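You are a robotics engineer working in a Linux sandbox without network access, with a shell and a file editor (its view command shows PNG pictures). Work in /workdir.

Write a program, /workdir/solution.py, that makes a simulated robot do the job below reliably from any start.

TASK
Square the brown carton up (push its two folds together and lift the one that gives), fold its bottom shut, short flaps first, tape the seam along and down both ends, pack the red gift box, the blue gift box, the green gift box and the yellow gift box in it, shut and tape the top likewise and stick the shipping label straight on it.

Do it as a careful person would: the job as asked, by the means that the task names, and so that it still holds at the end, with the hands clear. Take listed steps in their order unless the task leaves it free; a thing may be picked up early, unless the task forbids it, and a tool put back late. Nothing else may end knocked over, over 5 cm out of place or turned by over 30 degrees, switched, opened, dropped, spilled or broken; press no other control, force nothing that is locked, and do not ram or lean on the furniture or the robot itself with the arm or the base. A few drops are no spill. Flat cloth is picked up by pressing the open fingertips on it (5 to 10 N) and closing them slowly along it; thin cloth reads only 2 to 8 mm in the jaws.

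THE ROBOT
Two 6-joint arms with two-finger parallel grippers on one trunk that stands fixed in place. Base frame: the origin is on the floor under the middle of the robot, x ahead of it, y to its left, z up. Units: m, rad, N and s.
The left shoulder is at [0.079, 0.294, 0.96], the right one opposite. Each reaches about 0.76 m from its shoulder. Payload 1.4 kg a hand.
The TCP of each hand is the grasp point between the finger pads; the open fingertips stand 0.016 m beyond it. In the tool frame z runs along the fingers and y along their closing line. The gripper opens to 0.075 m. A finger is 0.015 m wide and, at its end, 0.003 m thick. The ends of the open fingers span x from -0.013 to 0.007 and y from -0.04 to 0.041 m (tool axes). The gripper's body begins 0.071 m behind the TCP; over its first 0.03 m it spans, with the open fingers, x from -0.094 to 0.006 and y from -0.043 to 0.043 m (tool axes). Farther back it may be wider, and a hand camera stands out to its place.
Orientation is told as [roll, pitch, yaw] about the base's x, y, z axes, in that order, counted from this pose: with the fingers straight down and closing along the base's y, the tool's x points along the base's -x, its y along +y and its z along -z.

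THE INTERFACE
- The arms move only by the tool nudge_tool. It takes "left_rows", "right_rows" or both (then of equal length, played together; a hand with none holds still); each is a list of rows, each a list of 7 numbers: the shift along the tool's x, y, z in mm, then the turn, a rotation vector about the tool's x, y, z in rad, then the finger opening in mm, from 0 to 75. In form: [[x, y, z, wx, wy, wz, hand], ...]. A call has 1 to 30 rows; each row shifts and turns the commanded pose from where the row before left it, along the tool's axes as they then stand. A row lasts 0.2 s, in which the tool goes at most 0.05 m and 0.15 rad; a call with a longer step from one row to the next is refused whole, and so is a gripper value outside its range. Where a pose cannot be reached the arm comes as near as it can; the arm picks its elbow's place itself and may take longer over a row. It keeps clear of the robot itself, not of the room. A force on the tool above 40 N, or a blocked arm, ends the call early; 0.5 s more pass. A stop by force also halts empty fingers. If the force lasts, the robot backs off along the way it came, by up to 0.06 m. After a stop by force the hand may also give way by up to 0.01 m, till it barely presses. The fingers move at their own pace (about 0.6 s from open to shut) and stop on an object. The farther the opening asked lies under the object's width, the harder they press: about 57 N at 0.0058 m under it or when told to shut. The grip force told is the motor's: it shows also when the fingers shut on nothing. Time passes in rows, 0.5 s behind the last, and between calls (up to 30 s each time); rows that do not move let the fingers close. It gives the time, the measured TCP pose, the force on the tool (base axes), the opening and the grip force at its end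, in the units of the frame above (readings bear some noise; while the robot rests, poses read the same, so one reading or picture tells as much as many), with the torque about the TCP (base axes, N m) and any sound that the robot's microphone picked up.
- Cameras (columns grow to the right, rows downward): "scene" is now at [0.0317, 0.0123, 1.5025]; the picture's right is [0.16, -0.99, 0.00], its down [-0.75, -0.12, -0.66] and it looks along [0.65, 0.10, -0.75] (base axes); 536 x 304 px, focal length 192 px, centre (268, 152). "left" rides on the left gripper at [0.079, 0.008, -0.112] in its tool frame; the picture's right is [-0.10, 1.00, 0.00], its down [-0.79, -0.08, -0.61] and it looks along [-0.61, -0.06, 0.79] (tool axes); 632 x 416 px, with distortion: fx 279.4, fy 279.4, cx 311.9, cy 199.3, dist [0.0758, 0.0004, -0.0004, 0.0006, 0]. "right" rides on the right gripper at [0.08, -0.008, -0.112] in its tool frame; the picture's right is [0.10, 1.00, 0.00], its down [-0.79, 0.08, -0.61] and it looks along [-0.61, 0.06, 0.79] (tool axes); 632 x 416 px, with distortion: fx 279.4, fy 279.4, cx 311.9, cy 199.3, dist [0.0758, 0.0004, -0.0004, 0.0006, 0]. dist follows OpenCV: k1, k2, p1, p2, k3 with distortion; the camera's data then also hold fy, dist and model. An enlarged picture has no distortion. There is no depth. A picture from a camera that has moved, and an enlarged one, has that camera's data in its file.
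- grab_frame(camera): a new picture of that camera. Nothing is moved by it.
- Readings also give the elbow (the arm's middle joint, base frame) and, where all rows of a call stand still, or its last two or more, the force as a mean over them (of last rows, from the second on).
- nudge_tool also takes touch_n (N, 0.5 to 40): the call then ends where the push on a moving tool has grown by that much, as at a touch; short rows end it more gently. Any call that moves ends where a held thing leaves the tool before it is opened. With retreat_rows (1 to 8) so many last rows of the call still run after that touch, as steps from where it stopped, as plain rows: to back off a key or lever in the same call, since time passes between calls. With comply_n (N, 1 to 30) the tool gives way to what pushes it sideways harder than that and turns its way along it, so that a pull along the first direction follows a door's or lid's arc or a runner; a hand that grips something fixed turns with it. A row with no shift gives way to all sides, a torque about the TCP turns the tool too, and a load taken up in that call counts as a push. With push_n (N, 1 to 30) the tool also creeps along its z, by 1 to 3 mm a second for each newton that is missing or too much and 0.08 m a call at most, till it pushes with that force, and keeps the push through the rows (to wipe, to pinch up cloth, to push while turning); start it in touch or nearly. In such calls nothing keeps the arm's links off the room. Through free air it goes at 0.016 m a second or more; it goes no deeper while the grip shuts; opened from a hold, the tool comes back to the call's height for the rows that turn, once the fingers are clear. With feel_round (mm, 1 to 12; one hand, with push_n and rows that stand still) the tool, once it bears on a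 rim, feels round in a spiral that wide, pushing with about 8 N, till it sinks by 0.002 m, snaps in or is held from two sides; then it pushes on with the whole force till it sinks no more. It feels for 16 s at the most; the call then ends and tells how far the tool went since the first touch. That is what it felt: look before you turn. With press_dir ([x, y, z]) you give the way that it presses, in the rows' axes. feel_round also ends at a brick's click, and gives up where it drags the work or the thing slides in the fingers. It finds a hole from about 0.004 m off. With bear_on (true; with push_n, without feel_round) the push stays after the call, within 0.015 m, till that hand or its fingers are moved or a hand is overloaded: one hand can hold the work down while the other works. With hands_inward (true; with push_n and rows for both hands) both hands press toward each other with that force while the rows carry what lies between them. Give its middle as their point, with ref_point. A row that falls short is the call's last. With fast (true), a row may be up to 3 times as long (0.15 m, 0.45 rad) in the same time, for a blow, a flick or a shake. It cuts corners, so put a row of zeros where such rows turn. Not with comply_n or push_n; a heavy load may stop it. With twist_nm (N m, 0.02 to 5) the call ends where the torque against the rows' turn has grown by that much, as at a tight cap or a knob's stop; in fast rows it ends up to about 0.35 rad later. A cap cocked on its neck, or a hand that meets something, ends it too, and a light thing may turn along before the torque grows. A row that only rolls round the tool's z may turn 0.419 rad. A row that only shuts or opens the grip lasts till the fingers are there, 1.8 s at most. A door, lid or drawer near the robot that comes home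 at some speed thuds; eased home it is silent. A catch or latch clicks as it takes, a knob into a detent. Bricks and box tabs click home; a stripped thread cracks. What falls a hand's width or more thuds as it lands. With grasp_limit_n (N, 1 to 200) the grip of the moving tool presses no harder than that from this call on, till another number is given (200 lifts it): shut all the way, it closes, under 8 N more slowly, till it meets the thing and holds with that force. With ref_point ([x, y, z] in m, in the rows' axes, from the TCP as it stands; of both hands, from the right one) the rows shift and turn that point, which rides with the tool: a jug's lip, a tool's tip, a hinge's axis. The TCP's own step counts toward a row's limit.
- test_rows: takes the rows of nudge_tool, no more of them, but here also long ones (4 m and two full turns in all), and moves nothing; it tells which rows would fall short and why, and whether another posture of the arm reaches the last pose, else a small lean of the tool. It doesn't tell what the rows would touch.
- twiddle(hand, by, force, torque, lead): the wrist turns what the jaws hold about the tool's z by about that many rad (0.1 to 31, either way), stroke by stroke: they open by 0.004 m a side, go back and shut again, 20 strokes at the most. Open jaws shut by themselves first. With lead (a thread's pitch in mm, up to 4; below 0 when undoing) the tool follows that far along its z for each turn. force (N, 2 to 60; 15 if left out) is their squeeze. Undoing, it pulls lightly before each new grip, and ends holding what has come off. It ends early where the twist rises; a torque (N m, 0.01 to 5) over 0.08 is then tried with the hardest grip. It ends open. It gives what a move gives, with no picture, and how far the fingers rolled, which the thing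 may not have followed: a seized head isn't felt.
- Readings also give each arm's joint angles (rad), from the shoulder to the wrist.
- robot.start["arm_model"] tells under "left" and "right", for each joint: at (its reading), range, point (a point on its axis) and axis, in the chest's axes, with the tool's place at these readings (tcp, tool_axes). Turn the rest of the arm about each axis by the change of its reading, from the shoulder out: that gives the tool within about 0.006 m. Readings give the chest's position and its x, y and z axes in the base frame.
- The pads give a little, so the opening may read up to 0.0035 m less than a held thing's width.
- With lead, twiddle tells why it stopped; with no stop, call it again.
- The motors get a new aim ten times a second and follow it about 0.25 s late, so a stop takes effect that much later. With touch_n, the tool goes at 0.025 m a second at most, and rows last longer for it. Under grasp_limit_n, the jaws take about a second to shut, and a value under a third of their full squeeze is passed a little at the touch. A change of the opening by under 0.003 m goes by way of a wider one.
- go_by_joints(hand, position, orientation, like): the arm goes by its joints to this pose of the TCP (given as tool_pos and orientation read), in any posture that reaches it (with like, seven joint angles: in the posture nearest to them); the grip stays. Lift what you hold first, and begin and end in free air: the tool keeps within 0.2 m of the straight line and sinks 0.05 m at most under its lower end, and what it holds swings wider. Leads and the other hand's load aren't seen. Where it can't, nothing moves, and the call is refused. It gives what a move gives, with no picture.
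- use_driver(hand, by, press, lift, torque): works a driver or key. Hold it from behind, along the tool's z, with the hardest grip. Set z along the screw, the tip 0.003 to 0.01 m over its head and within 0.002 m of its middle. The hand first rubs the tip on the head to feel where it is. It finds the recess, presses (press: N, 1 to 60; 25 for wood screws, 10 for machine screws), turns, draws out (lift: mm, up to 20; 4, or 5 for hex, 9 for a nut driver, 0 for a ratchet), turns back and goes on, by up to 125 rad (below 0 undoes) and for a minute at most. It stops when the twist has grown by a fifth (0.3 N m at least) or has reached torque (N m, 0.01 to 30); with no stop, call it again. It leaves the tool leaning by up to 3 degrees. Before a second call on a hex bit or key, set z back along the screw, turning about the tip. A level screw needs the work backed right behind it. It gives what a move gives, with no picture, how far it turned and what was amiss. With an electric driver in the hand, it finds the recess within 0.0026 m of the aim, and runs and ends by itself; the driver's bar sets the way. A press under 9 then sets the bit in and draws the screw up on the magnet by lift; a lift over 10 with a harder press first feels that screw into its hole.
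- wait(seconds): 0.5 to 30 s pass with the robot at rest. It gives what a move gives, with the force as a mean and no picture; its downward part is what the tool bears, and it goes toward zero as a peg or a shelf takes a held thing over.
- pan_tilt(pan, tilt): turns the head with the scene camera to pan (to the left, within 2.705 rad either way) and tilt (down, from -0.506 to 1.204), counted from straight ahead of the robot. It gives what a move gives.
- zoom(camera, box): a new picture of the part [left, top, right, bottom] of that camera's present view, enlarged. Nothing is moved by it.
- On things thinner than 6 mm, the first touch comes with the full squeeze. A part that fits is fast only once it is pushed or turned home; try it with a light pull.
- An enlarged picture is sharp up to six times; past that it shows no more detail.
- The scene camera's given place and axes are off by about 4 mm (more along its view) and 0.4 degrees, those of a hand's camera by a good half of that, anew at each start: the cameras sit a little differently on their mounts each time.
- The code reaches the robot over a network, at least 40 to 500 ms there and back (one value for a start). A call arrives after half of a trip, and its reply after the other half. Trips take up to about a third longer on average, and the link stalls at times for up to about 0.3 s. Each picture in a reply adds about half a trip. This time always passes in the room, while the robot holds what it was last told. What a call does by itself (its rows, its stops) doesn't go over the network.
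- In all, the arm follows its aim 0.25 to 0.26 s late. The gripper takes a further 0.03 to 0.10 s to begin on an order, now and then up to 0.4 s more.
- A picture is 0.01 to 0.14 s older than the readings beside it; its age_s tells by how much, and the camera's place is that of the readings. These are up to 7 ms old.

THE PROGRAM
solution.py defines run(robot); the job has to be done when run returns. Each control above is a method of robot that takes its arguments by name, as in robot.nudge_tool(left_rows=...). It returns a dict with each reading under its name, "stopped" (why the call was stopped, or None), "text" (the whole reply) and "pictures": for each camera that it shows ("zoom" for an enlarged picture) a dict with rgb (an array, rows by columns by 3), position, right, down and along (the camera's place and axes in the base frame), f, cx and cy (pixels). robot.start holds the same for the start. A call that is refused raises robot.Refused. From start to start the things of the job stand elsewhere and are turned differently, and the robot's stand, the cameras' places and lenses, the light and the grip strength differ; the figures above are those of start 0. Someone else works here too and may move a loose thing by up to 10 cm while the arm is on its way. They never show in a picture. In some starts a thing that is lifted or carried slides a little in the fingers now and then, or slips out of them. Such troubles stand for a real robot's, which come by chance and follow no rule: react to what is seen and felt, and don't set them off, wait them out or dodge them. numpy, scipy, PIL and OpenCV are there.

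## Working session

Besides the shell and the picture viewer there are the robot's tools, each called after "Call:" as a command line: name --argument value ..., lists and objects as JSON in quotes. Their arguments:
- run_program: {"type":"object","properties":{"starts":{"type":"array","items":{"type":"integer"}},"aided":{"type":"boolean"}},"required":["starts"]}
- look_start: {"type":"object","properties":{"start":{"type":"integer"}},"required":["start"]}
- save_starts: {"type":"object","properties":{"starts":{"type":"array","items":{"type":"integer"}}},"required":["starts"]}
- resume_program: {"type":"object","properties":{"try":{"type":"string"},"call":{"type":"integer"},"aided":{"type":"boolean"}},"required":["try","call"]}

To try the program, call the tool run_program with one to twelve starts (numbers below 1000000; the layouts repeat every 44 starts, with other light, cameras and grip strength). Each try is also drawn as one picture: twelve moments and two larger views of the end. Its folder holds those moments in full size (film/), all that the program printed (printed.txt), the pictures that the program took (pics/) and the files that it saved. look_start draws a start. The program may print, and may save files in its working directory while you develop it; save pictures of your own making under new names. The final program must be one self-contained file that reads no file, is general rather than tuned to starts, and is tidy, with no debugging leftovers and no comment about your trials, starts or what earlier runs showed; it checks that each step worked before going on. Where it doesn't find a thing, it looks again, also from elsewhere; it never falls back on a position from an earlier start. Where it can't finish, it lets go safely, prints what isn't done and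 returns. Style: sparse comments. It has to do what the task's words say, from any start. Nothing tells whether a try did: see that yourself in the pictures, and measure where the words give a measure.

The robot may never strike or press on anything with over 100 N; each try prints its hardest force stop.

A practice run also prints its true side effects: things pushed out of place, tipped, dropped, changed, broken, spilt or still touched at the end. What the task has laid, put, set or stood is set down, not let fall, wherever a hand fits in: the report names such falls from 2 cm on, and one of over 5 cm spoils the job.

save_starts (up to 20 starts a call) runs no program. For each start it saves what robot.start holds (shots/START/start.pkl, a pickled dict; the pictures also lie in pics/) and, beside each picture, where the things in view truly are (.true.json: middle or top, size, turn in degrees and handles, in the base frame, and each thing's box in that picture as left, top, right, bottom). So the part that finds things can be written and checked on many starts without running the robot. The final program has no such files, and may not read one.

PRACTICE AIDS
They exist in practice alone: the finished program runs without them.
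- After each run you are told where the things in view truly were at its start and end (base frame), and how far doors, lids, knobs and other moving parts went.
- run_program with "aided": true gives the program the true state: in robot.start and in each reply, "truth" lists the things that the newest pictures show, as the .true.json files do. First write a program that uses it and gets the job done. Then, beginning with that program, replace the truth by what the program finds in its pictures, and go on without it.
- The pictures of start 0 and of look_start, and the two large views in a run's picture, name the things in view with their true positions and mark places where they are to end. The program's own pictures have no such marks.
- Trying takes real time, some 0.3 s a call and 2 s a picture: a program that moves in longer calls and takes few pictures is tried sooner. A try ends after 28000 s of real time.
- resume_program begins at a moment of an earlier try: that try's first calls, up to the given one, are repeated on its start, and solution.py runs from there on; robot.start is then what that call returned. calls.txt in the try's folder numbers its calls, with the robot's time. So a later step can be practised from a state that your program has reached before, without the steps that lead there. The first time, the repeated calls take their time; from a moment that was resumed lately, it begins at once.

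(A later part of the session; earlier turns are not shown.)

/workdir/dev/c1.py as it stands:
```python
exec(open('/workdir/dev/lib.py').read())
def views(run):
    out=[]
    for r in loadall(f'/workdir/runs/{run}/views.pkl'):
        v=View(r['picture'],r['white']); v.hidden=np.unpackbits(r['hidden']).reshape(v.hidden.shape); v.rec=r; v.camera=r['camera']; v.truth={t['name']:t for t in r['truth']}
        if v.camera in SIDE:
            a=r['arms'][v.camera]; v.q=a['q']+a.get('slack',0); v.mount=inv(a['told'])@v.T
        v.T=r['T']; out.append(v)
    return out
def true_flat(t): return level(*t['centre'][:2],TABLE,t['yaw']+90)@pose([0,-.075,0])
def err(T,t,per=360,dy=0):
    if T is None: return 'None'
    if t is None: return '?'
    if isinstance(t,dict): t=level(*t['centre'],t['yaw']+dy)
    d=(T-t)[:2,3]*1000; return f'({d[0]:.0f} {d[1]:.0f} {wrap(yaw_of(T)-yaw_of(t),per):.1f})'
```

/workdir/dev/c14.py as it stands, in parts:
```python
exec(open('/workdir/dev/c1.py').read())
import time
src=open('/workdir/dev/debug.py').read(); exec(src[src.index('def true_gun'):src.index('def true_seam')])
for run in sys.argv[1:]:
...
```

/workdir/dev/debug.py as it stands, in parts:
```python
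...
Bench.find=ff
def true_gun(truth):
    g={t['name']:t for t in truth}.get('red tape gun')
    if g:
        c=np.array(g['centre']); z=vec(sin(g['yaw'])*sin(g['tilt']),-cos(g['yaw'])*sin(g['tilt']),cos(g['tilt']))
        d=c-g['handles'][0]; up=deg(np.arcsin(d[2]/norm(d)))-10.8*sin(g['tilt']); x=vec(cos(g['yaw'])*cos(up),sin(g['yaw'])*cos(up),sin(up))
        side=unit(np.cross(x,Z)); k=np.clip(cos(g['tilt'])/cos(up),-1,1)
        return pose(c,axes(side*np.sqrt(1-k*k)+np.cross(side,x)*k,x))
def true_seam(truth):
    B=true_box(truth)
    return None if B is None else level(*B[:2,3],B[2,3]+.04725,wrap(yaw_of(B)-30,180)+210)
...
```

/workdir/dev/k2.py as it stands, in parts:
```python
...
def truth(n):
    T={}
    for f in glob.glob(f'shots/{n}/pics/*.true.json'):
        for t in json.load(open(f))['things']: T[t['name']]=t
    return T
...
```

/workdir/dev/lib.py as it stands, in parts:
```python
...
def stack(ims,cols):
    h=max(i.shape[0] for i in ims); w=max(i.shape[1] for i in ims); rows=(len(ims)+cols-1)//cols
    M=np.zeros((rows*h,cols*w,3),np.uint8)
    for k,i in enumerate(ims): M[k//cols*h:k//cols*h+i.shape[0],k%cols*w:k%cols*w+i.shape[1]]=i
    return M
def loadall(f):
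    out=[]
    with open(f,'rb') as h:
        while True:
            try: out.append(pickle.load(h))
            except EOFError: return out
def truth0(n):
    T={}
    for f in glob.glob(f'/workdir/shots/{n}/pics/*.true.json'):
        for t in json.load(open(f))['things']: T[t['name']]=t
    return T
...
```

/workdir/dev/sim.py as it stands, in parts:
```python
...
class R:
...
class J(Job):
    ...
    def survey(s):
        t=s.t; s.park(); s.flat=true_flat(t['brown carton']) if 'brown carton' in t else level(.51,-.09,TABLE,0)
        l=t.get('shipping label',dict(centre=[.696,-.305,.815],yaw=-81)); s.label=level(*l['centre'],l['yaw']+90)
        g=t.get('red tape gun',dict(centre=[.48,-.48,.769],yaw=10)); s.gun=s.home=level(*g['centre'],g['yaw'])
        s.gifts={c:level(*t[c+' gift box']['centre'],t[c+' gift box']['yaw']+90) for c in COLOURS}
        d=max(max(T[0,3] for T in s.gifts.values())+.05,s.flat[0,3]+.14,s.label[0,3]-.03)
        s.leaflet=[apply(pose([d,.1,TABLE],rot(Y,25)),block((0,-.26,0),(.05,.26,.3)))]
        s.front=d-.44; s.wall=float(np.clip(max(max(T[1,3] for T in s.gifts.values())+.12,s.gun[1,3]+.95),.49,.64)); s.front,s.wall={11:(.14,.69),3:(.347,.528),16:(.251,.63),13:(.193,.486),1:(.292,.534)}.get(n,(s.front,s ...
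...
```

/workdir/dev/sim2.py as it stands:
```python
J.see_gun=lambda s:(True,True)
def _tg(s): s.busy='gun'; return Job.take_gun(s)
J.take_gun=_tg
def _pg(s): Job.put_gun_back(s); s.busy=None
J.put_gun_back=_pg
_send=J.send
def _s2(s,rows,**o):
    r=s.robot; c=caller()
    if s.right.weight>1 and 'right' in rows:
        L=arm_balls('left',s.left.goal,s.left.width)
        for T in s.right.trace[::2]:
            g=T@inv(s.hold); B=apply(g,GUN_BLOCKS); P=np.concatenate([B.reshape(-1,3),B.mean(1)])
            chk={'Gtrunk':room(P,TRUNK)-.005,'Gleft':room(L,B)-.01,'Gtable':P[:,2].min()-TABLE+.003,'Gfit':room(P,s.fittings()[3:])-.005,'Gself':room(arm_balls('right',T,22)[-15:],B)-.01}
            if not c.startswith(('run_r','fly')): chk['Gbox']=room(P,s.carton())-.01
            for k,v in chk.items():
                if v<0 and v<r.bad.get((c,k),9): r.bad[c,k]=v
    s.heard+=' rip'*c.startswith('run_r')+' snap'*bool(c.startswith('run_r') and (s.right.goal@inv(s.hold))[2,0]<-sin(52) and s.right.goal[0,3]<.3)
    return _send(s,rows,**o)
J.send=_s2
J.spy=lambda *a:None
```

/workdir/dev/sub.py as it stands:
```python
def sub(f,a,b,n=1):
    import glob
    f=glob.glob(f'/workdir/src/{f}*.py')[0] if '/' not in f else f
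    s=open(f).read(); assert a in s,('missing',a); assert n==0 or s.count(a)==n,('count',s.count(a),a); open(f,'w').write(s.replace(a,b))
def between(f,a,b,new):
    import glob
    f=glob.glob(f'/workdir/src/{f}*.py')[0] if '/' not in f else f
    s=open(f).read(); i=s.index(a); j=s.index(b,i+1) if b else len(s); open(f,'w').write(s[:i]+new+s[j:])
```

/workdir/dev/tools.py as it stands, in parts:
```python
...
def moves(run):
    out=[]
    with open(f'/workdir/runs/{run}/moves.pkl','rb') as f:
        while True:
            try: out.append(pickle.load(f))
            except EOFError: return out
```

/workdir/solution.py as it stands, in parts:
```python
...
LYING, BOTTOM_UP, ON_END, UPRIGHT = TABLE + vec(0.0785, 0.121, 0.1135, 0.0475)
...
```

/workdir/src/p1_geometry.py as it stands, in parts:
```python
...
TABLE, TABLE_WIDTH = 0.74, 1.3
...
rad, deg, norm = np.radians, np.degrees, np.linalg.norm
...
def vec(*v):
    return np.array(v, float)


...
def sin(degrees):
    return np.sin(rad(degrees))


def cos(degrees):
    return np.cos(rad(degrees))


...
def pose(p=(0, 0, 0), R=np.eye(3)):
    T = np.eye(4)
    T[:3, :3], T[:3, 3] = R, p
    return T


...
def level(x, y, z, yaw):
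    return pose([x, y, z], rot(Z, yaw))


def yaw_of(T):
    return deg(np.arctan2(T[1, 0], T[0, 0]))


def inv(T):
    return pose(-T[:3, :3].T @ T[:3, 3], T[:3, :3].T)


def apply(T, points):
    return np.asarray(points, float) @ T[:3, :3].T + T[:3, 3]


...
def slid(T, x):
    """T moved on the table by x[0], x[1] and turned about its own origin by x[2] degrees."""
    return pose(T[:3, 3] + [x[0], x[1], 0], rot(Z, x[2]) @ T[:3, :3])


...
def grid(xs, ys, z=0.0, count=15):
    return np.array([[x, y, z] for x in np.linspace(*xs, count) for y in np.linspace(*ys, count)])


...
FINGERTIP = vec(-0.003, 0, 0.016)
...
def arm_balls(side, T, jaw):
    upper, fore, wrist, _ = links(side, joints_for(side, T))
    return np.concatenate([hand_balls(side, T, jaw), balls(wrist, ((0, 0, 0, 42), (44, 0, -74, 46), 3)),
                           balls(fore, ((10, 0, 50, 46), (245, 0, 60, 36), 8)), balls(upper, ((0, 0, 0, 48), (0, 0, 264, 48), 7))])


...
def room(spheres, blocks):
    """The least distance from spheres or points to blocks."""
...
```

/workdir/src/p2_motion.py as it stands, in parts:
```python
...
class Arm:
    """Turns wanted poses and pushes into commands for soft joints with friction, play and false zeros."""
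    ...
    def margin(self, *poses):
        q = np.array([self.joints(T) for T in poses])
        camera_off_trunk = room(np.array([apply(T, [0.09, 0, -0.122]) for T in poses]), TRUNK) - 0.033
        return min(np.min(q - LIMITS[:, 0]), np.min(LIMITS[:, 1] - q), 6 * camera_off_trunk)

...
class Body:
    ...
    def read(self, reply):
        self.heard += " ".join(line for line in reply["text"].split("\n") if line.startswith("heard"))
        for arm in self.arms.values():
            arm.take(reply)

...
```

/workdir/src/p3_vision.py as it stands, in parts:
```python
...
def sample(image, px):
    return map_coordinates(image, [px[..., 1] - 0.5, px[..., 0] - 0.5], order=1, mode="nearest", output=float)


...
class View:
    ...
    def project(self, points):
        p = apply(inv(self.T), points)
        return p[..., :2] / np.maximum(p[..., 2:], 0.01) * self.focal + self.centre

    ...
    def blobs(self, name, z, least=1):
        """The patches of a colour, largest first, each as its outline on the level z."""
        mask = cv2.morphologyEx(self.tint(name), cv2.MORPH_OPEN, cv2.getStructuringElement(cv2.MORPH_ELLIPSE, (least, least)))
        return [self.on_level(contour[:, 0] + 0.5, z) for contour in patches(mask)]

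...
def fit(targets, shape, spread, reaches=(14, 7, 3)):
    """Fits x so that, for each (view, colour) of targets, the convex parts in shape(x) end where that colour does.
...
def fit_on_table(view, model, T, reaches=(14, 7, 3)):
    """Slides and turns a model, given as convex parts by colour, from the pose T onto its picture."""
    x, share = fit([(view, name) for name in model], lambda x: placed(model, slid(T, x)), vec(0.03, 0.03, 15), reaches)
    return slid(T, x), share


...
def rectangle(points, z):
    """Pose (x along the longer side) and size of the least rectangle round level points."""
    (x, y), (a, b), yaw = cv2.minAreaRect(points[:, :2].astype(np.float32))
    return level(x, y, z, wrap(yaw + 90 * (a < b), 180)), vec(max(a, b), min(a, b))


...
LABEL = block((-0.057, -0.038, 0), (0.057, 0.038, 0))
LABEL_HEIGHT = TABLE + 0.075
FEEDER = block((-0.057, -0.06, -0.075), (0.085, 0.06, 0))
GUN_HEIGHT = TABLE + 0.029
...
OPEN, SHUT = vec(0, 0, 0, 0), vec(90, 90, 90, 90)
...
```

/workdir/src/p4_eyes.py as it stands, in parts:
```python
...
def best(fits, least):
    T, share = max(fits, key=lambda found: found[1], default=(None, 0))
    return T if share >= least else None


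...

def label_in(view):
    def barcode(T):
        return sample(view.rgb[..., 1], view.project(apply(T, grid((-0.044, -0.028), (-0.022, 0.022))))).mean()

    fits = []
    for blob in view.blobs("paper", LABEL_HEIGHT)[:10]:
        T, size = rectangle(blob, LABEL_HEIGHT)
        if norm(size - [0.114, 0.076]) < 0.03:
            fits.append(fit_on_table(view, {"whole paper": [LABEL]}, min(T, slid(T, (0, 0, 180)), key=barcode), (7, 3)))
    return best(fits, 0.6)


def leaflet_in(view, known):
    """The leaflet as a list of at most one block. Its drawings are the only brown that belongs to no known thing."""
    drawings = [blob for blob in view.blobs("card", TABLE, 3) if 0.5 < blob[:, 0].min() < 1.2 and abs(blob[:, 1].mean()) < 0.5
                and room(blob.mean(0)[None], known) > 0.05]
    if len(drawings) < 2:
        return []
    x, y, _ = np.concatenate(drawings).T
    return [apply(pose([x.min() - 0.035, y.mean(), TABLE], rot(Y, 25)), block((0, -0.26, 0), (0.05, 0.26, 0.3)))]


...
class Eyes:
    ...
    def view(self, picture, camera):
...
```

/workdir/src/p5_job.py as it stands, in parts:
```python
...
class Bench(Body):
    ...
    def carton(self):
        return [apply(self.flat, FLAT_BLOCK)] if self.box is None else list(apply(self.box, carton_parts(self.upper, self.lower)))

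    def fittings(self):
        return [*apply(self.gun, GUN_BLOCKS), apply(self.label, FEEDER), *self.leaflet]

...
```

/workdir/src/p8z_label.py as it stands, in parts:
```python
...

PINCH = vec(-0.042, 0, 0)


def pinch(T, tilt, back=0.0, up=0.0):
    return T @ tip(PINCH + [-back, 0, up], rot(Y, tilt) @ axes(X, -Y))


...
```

```bash
cd /workdir && cat > dev/k8.py <<'EOF'
exec(open('/workdir/dev/c1.py').read())
src=open('/workdir/dev/debug.py').read(); exec(src[src.index('def true_gun'):src.index('def true_seam')])
for run in sys.argv[1:]:
    out=[]; last=None
    for m in loadall(f'/workdir/runs/{run}/moves.pkl'):
        a=Arm.__new__(Arm); a.__dict__=m['arms']['right']; G=true_gun(m['truth'])
        if G is None or a.weight<3: continue
        H=inv(G)@a.at; p=apply(H,FINGERTIP)*1000; lean=deg(np.arctan2(H[0,2],-H[2,2]))
        v=np.r_[p,lean]
        if last is None or np.max(abs(v-last))>4.5: out.append(f"#{m['call']}{m['by'][:3]}{v.round().astype(int)}"); last=v
    print(run,*out)
EOF
python3 dev/k8.py 047_start0 047_start3 047_start5 047_start11 044_start1 042_start1; grep -B1 -A3 "left the tool" runs/047*/notes.txt | cut -c1-150; grep -il "moved\|someone" runs/*/printed.txt | head
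```

```text
047_start0 #155tak[-43 -18 -21  22] #160fly[-44 -13 -23  24] #172run[-39 -17 -24  24] #206put[-44 -19 -22  24]
047_start3 #191tak[-47 -22 -23  22] #194tap[-49 -17 -20  22] #242put[-46 -23 -22  23]
047_start5 #207tak[-42 -15 -22  22] #210tap[-45 -21 -20  21] #245run[-39 -22 -18  22] #259put[-44 -16 -22  25]
047_start11 #187tak[-55 -23 -21   7] #190tap[-54 -20 -17   7]
044_start1 #457tak[-38 -16 -23  22] #458tap[-49 -18 -28  20] #480run[-45 -21 -28  21] #504put[-38 -16 -22  22]
042_start1 #239tak[-39 -16 -22  22] #240tap[-49 -18 -27  20] #263run[-45 -20 -27  21] #287put[-38 -14 -22  28]
runs/047_start13/notes.txt- #73 pick:969 l(397 224 808) e(0 0 -0) F(1 -0 -1) w38 B(324 -109 722) y3 t95 w2
runs/047_start13/notes.txt:   > stopped in row 1 (left hand): the held thing left the tool; the commanded pose is now the measured one
runs/047_start13/notes.txt- #74 park:828 l(395 225 809) e(0 0 0) F(1 -1 -0) w8 B(324 -109 722) y3 t95 w2
runs/047_start13/notes.txt-   found yellow gift box (405 225 756) 13
runs/047_start13/notes.txt- #76 pick:957 l(407 225 838) e(2 -0 9) F(1 0 2) w75 B(324 -109 722) y3 t95 w2
--
runs/047_start16/notes.txt- #87 pick:967 l(343 306 757) e(-1 -1 -2) F(-0 -1 0) w56 B(442 37 732) y-23 t102 w2
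runs/047_start16/notes.txt:   > stopped in row 4 (left hand): the held thing left the tool; the commanded pose is now the measured one
runs/047_start16/notes.txt- #88 pick:969 l(345 307 809) e(0 0 0) F(-0 1 0) w20 B(442 37 732) y-23 t102 w2
runs/047_start16/notes.txt- #89 park:828 l(345 359 1165) e(0 -1 1) F(1 -1 -1) w0 
runs/047_start16/notes.txt-   found blue gift box (345 305 756) -7
--
runs/047_start18/notes.txt- #88 pick:969 l(513 130 808) e(2 -2 -2) F(-1 -1 -1) w50 B(468 -150 743) y110 t95 w2
runs/047_start18/notes.txt:   > stopped in row 3 (left hand): the held thing left the tool; the commanded pose is now the measured one
runs/047_start18/notes.txt- #89 shift:990 l(514 132 819) e(0 0 0) F(-4 2 2) w18 B(468 -150 743) y110 t95 w2
runs/047_start18/notes.txt- #90 park:828 l(345 353 1160) e(-0 -7 -5) F(1 -2 -2) w0 
runs/047_start18/notes.txt-   found yellow gift box (509 129 756) 54
runs/003_start0/printed.txt
```

```bash
cd /workdir && cat > dev/k9.py <<'EOF'
import sys; N=list(map(int,sys.argv[1:])); sys.argv=sys.argv[:1]
exec(open('/workdir/dev/sim.py').read())
for n in N:
    r=R(n); r.log=''; j=J(r); j.t=truth0(n); j.survey(); j.box=level(.41,0,UPRIGHT,21); j.upper=j.lower=SHUT
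    out=[]
    for tilt in (10,18,26,34,42):
        P=[pinch(j.label,tilt,b,u) for b,u in ((.03,.008),(0,.005),(.03,.02))]
        S=np.concatenate([arm_balls('right',T,40) for T in P])
        out.append(f"{j.right.margin(*P):.2f}/{room(S,j.carton())*1000:.0f}/{room(S,j.fittings()[:3])*1000:.0f}")
    print(n,j.label[:2,3].round(2),round(yaw_of(j.label)),j.gun[:2,3].round(2),round(yaw_of(j.gun)),*out)
EOF
python3 dev/k9.py $(seq 0 19); grep -A14 "== 18" runs/04[56]*/notes.txt | cut -d/ -f2- | cut -c1-130 | head -40
```

```text
0 [ 0.74 -0.28] -9 [ 0.48 -0.48] 10 0.44/90/65 0.60/103/78 0.65/121/92 0.68/134/106 0.71/140/120
1 [ 0.68 -0.37] 0 [ 0.48 -0.48] 10 0.14/172/21 0.40/182/24 0.46/197/27 0.45/215/30 0.44/219/33
2 [ 0.58 -0.27] 0 [ 0.38 -0.38] 10 -0.20/83/23 0.11/83/25 0.44/84/27 0.57/88/30 0.63/94/32
3 [ 0.73 -0.37] 0 [ 0.48 -0.48] 10 0.31/183/25 0.47/194/28 0.46/211/34 0.45/231/43 0.45/237/52
4 [ 0.7  -0.39] 14 [ 0.44 -0.56] -8 0.27/238/39 0.32/246/58 0.25/259/76 0.20/273/83 0.16/275/89
5 [ 0.63 -0.3 ] 28 [ 0.48 -0.48] 10 0.12/203/23 0.22/208/31 0.13/208/37 0.06/209/44 0.01/210/48
6 [ 0.7 -0.3] 9 [ 0.48 -0.48] 10 0.19/154/38 0.44/164/56 0.42/180/68 0.40/183/72 0.39/186/76
7 [ 0.7  -0.24] -29 [ 0.42 -0.37] 11 0.58/-10/65 0.64/20/77 0.72/44/91 0.73/56/104 0.55/66/118
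8 [ 0.63 -0.27] 0 [ 0.43 -0.38] 10 -0.01/84/23 0.27/95/25 0.57/102/27 0.59/105/30 0.61/111/32
9 [ 0.68 -0.32] 0 [ 0.48 -0.48] 10 0.14/133/38 0.40/144/56 0.51/161/74 0.52/169/75 0.52/173/77
10 [ 0.7 -0.3] 9 [ 0.48 -0.48] 10 0.19/154/38 0.44/164/56 0.42/180/68 0.40/183/72 0.39/186/76
11 [ 0.56 -0.18] -18 [ 0.48 -0.48] 10 0.29/-24/215 0.59/-20/216 0.68/-14/217 0.78/-4/219 0.90/8/220
12 [ 0.7  -0.26] -14 [ 0.48 -0.48] 10 0.41/40/102 0.67/58/110 0.74/82/118 0.79/93/126 0.84/99/134
13 [ 0.63 -0.34] -35 [ 0.48 -0.48] 10 0.43/34/82 0.67/55/83 0.75/80/84 0.84/108/85 0.94/130/86
14 [ 0.67 -0.27] -2 [ 0.48 -0.48] 10 0.15/84/64 0.42/97/77 0.59/111/90 0.61/114/103 0.63/119/115
15 [ 0.68 -0.37] 0 [ 0.48 -0.48] 10 0.14/172/23 0.40/182/25 0.46/197/27 0.45/215/30 0.44/219/32
16 [ 0.72 -0.18] -10 [ 0.49 -0.26] 25 0.51/-1/5 0.69/26/11 0.76/32/20 0.82/39/31 0.78/48/32
17 [ 0.64 -0.38] -7 [ 0.48 -0.48] 10 0.04/158/18 0.31/168/19 0.52/182/20 0.53/201/21 0.53/205/22
18 [ 0.75 -0.42] 16 [ 0.52 -0.53] -3 0.37/275/2 0.28/281/10 0.21/283/19 0.14/283/28 0.10/281/34
19 [ 0.7  -0.29] 6 [ 0.48 -0.48] 10 0.19/131/39 0.44/143/57 0.47/158/74 0.47/161/90 0.47/164/96
046_start1/notes.txt:== 18 label @512 1095s
046_start1/notes.txt-   box True (392 2 788) 23 c88 (90 86 90 89) | 
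046_start1/notes.txt-   found label (681 -363 815) 0
046_start1/notes.txt- #515 take_label:1442 r(586 -371 819) e(-2 -7 -6) F(-1 0 -0) w40 B(394 -2 788) y21 t0 w92 t[90 - - 90]
046_start1/notes.txt- #516 take_label:1443 r(639 -370 821) e(1 -6 1) F(0 -1 1) w40  t[- - - 90]
046_start1/notes.txt- #517 take_label:1444 r(641 -370 826) e(2 -6 6) F(-1 0 0) w0  t[- - - 90]
046_start1/notes.txt- #518 take_label:1445 r(579 -366 904) e(1 -2 -1) F(3 0 -2) w0 B(394 -2 788) y21 t0 w92 t[90 - - 90]
046_start1/notes.txt- #519 stick_label:1455 r(381 -39 916) e(3 -2 -4) F(1 0 0) w0 B(395 -2 787) y21 t0 w92 t[90 - 90 90]
046_start1/notes.txt-  ## hover (-10 29 56) yaw 2 37 [0.858, 0.922]
046_start1/notes.txt- #522 stick_label:1457 r(378 -44 879) e(-1 -7 -8) F(0 0 2) w0 B(394 -1 787) y21 t0 w92 t[90 90 90 90]
046_start1/notes.txt-  ## touch (-10 32 26) yaw 2 29 [0.835, 0.886]
046_start1/notes.txt- #525 stick_label:1459 r(370 -45 850) e(2 -3 -0) F(1 0 -0) w0 B(394 -1 787) y21 t0 w92 t[90 90 90 90]
046_start1/notes.txt-  ## laid (-6 29 12) yaw 2 1 [0.835, 0.858]
046_start1/notes.txt- #528 stick_label:1461 l(438 -4 849) e(-7 5 -12) F(0 0 0) w0 B(394 -1 787) y21 t0 w92 t[90 90 90 90]
046_start1/notes.txt- #529 stick_label:1462 l(441 -7 842) e(-4 3 2) F(-2 3 12) w0 B(394 -1 787) y21 t0 w92 t[90 90 90 90]
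```

```bash
cd /workdir && cat > dev/c15.py <<'EOF'
exec(open('/workdir/dev/c1.py').read())
from PIL import Image
V=[v for v in views(sys.argv[1]) if v.rec['call']>=int(sys.argv[2])][:int(sys.argv[3])]
print([(v.rec['call'],v.rec['by'],v.camera) for v in V])
Image.fromarray(stack([cv2.resize(v.rec['picture']['rgb'],(480,300)) for v in V],3)).save('/tmp/a.png')
EOF
python3 dev/c15.py 046_start1 513 12
```

```text
[(513, 'find_box:862', 'scene'), (514, 'find:832', 'scene'), (520, '_lab:1620', 'right'), (521, '_lab:1620', 'scene'), (523, '_lab:1620', 'right'), (524, '_lab:1620', 'scene'), (526, '_lab:1620', 'right'), (527, '_lab:1620', 'scene'), (530, '_lab:1620', 'right'), (531, '_lab:1620', 'scene'), (534, '_lab:1620', 'right'), (535, '_lab:1620', 'scene')]
```

View /tmp/a.png

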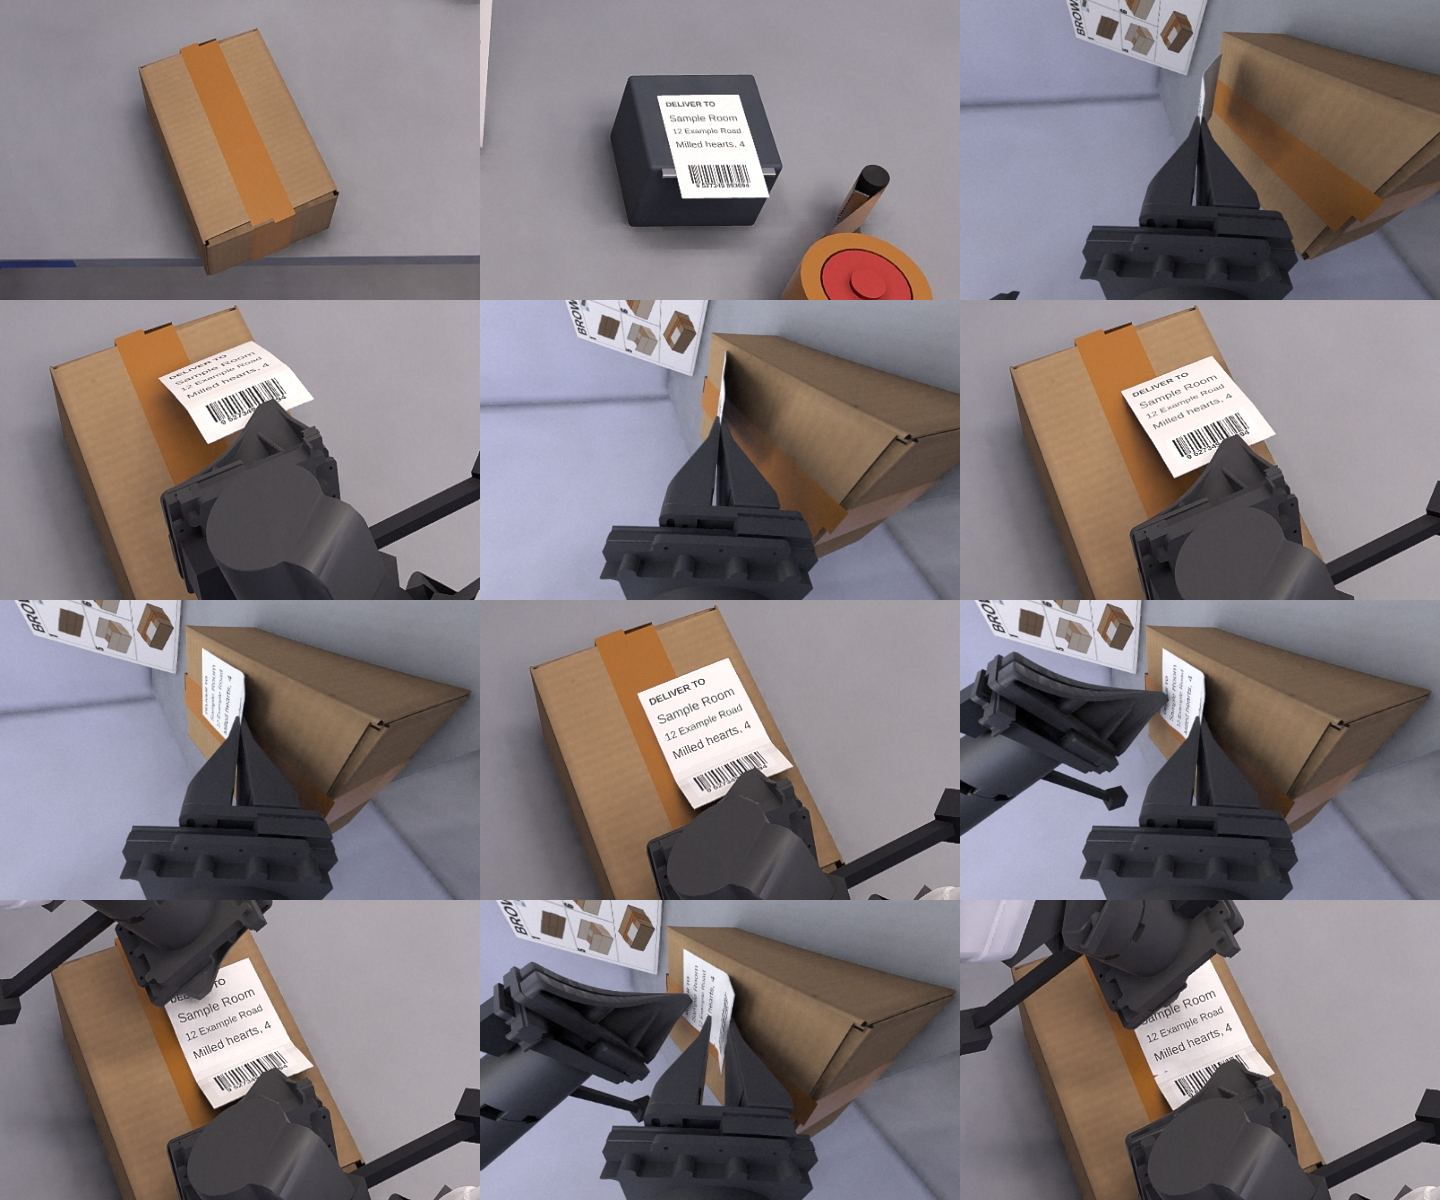

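```bash
cd /workdir && python3 - <<'EOF'
exec(open('dev/lib.py').read())
t=truth0(1); print([k for k in t]); print([v for k,v in t.items() if 'goal' in k or 'label' in k])
exec(open('dev/sub.py').read())
between('p4','def label_in(','def leaflet_in(','''def label_in(view, z=LABEL_HEIGHT):
    def barcode(T):
        return sample(view.rgb[..., 1], view.project(apply(T, grid((-0.044, -0.028), (-0.022, 0.022))))).mean()

    fits = []
    for blob in view.blobs("paper", z)[:10]:
        T, size = rectangle(blob, z)
        if norm(size - [0.114, 0.076]) < 0.03:
            fits.append(fit_on_table(view, {"whole paper": [LABEL]}, min(T, slid(T, (0, 0, 180)), key=barcode), (7, 3)))
    return best(fits, 0.6)


def held_label_in(view, T):
    """The label as it droops from the fingers: the pose near T that it would have if it stood out level."""
    def moved(x):
        return T @ pose(PINCH) @ level(*x[:2], 0, x[2]) @ pose(-PINCH)

    def tried(droop):
        def shape(x):
            slopes = 22 + x[3] + (droop + x[4]) * vec(0, 0, 0.6, 0.9, 1)
            spine = PINCH + np.cumsum(vec(-0.015, 0.0285, 0.0285, 0.0285, 0.0285)[:, None] * np.column_stack([cos(slopes), 0 * slopes, -sin(slopes)]), 0)
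            return [[apply(moved(x), [p + y * Y for p in spine[k:k + 2] for y in (-0.038, 0.038)]) for k in range(4)]]

        x, share = fit([(view, "whole paper")], shape, vec(0.008, 0.012, 10, 5, 10), (40, 24, 12, 5, 3))
        return moved(x), share

    return best(map(tried, (0, 20, 40)), 0.4)


''')
sub('p3','''LABEL_HEIGHT = TABLE + 0.075
''','''LABEL_HEIGHT, PINCH = TABLE + 0.075, vec(-0.042, 0, 0)
''')
sub('p8z','''PINCH = vec(-0.042, 0, 0)


''','')
EOF
cat > dev/c16.py <<'EOF'
exec(open('/workdir/dev/c1.py').read())
for v in views('046_start1'):
    if v.rec['call']==521:
        a=Arm.__new__(Arm); a.__dict__=v.rec['arms']['right']; p=apply(a.at,FINGERTIP)
        print(v.truth['shipping label'],p)
        for d in ((0,0,0),(.005,.01,0),(0,-.01,10),(-.005,0,-12)):
            T=slid(level(*p,23),d)@pose(-PINCH); S=held_label_in(v,T)
            print(None if S is None else (apply(S,PINCH),yaw_of(S)))
EOF
python3 dev/c16.py
```

```text
['brown carton', 'red gift box', 'brown carton inside', 'blue gift box', 'green gift box', 'yellow gift box', 'shipping label', 'brown carton back bottom flap', 'brown carton front bottom flap', 'brown carton left bottom flap', 'brown carton back wall', 'brown carton left wall', 'brown carton back top flap', 'brown carton front top flap', 'brown carton left top flap']
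[{'name': 'shipping label', 'centre': [0.68, -0.37, 0.815], 'size': [0.076, 0.114, 0.0], 'yaw': -90.0, 'tilt': 0, 'foot_top_z': [0.814, 0.816], 'box': [19, 290, 100, 326]}]
{'name': 'shipping label', 'centre': [0.414, -0.024, 0.89], 'size': [0.076, 0.114, 0.0], 'yaw': -67.0, 'tilt': 37, 'foot_top_z': [0.858, 0.922]} [ 0.3814 -0.0393  0.916 ]
(array([ 0.3816, -0.0341,  0.916 ]), np.float64(23.434208189189352))
(array([ 0.3827, -0.0329,  0.916 ]), np.float64(23.819539661026475))
(array([ 0.3821, -0.0337,  0.916 ]), np.float64(23.65264532108593))
(array([ 0.3815, -0.0342,  0.916 ]), np.float64(23.46299640226891))
```

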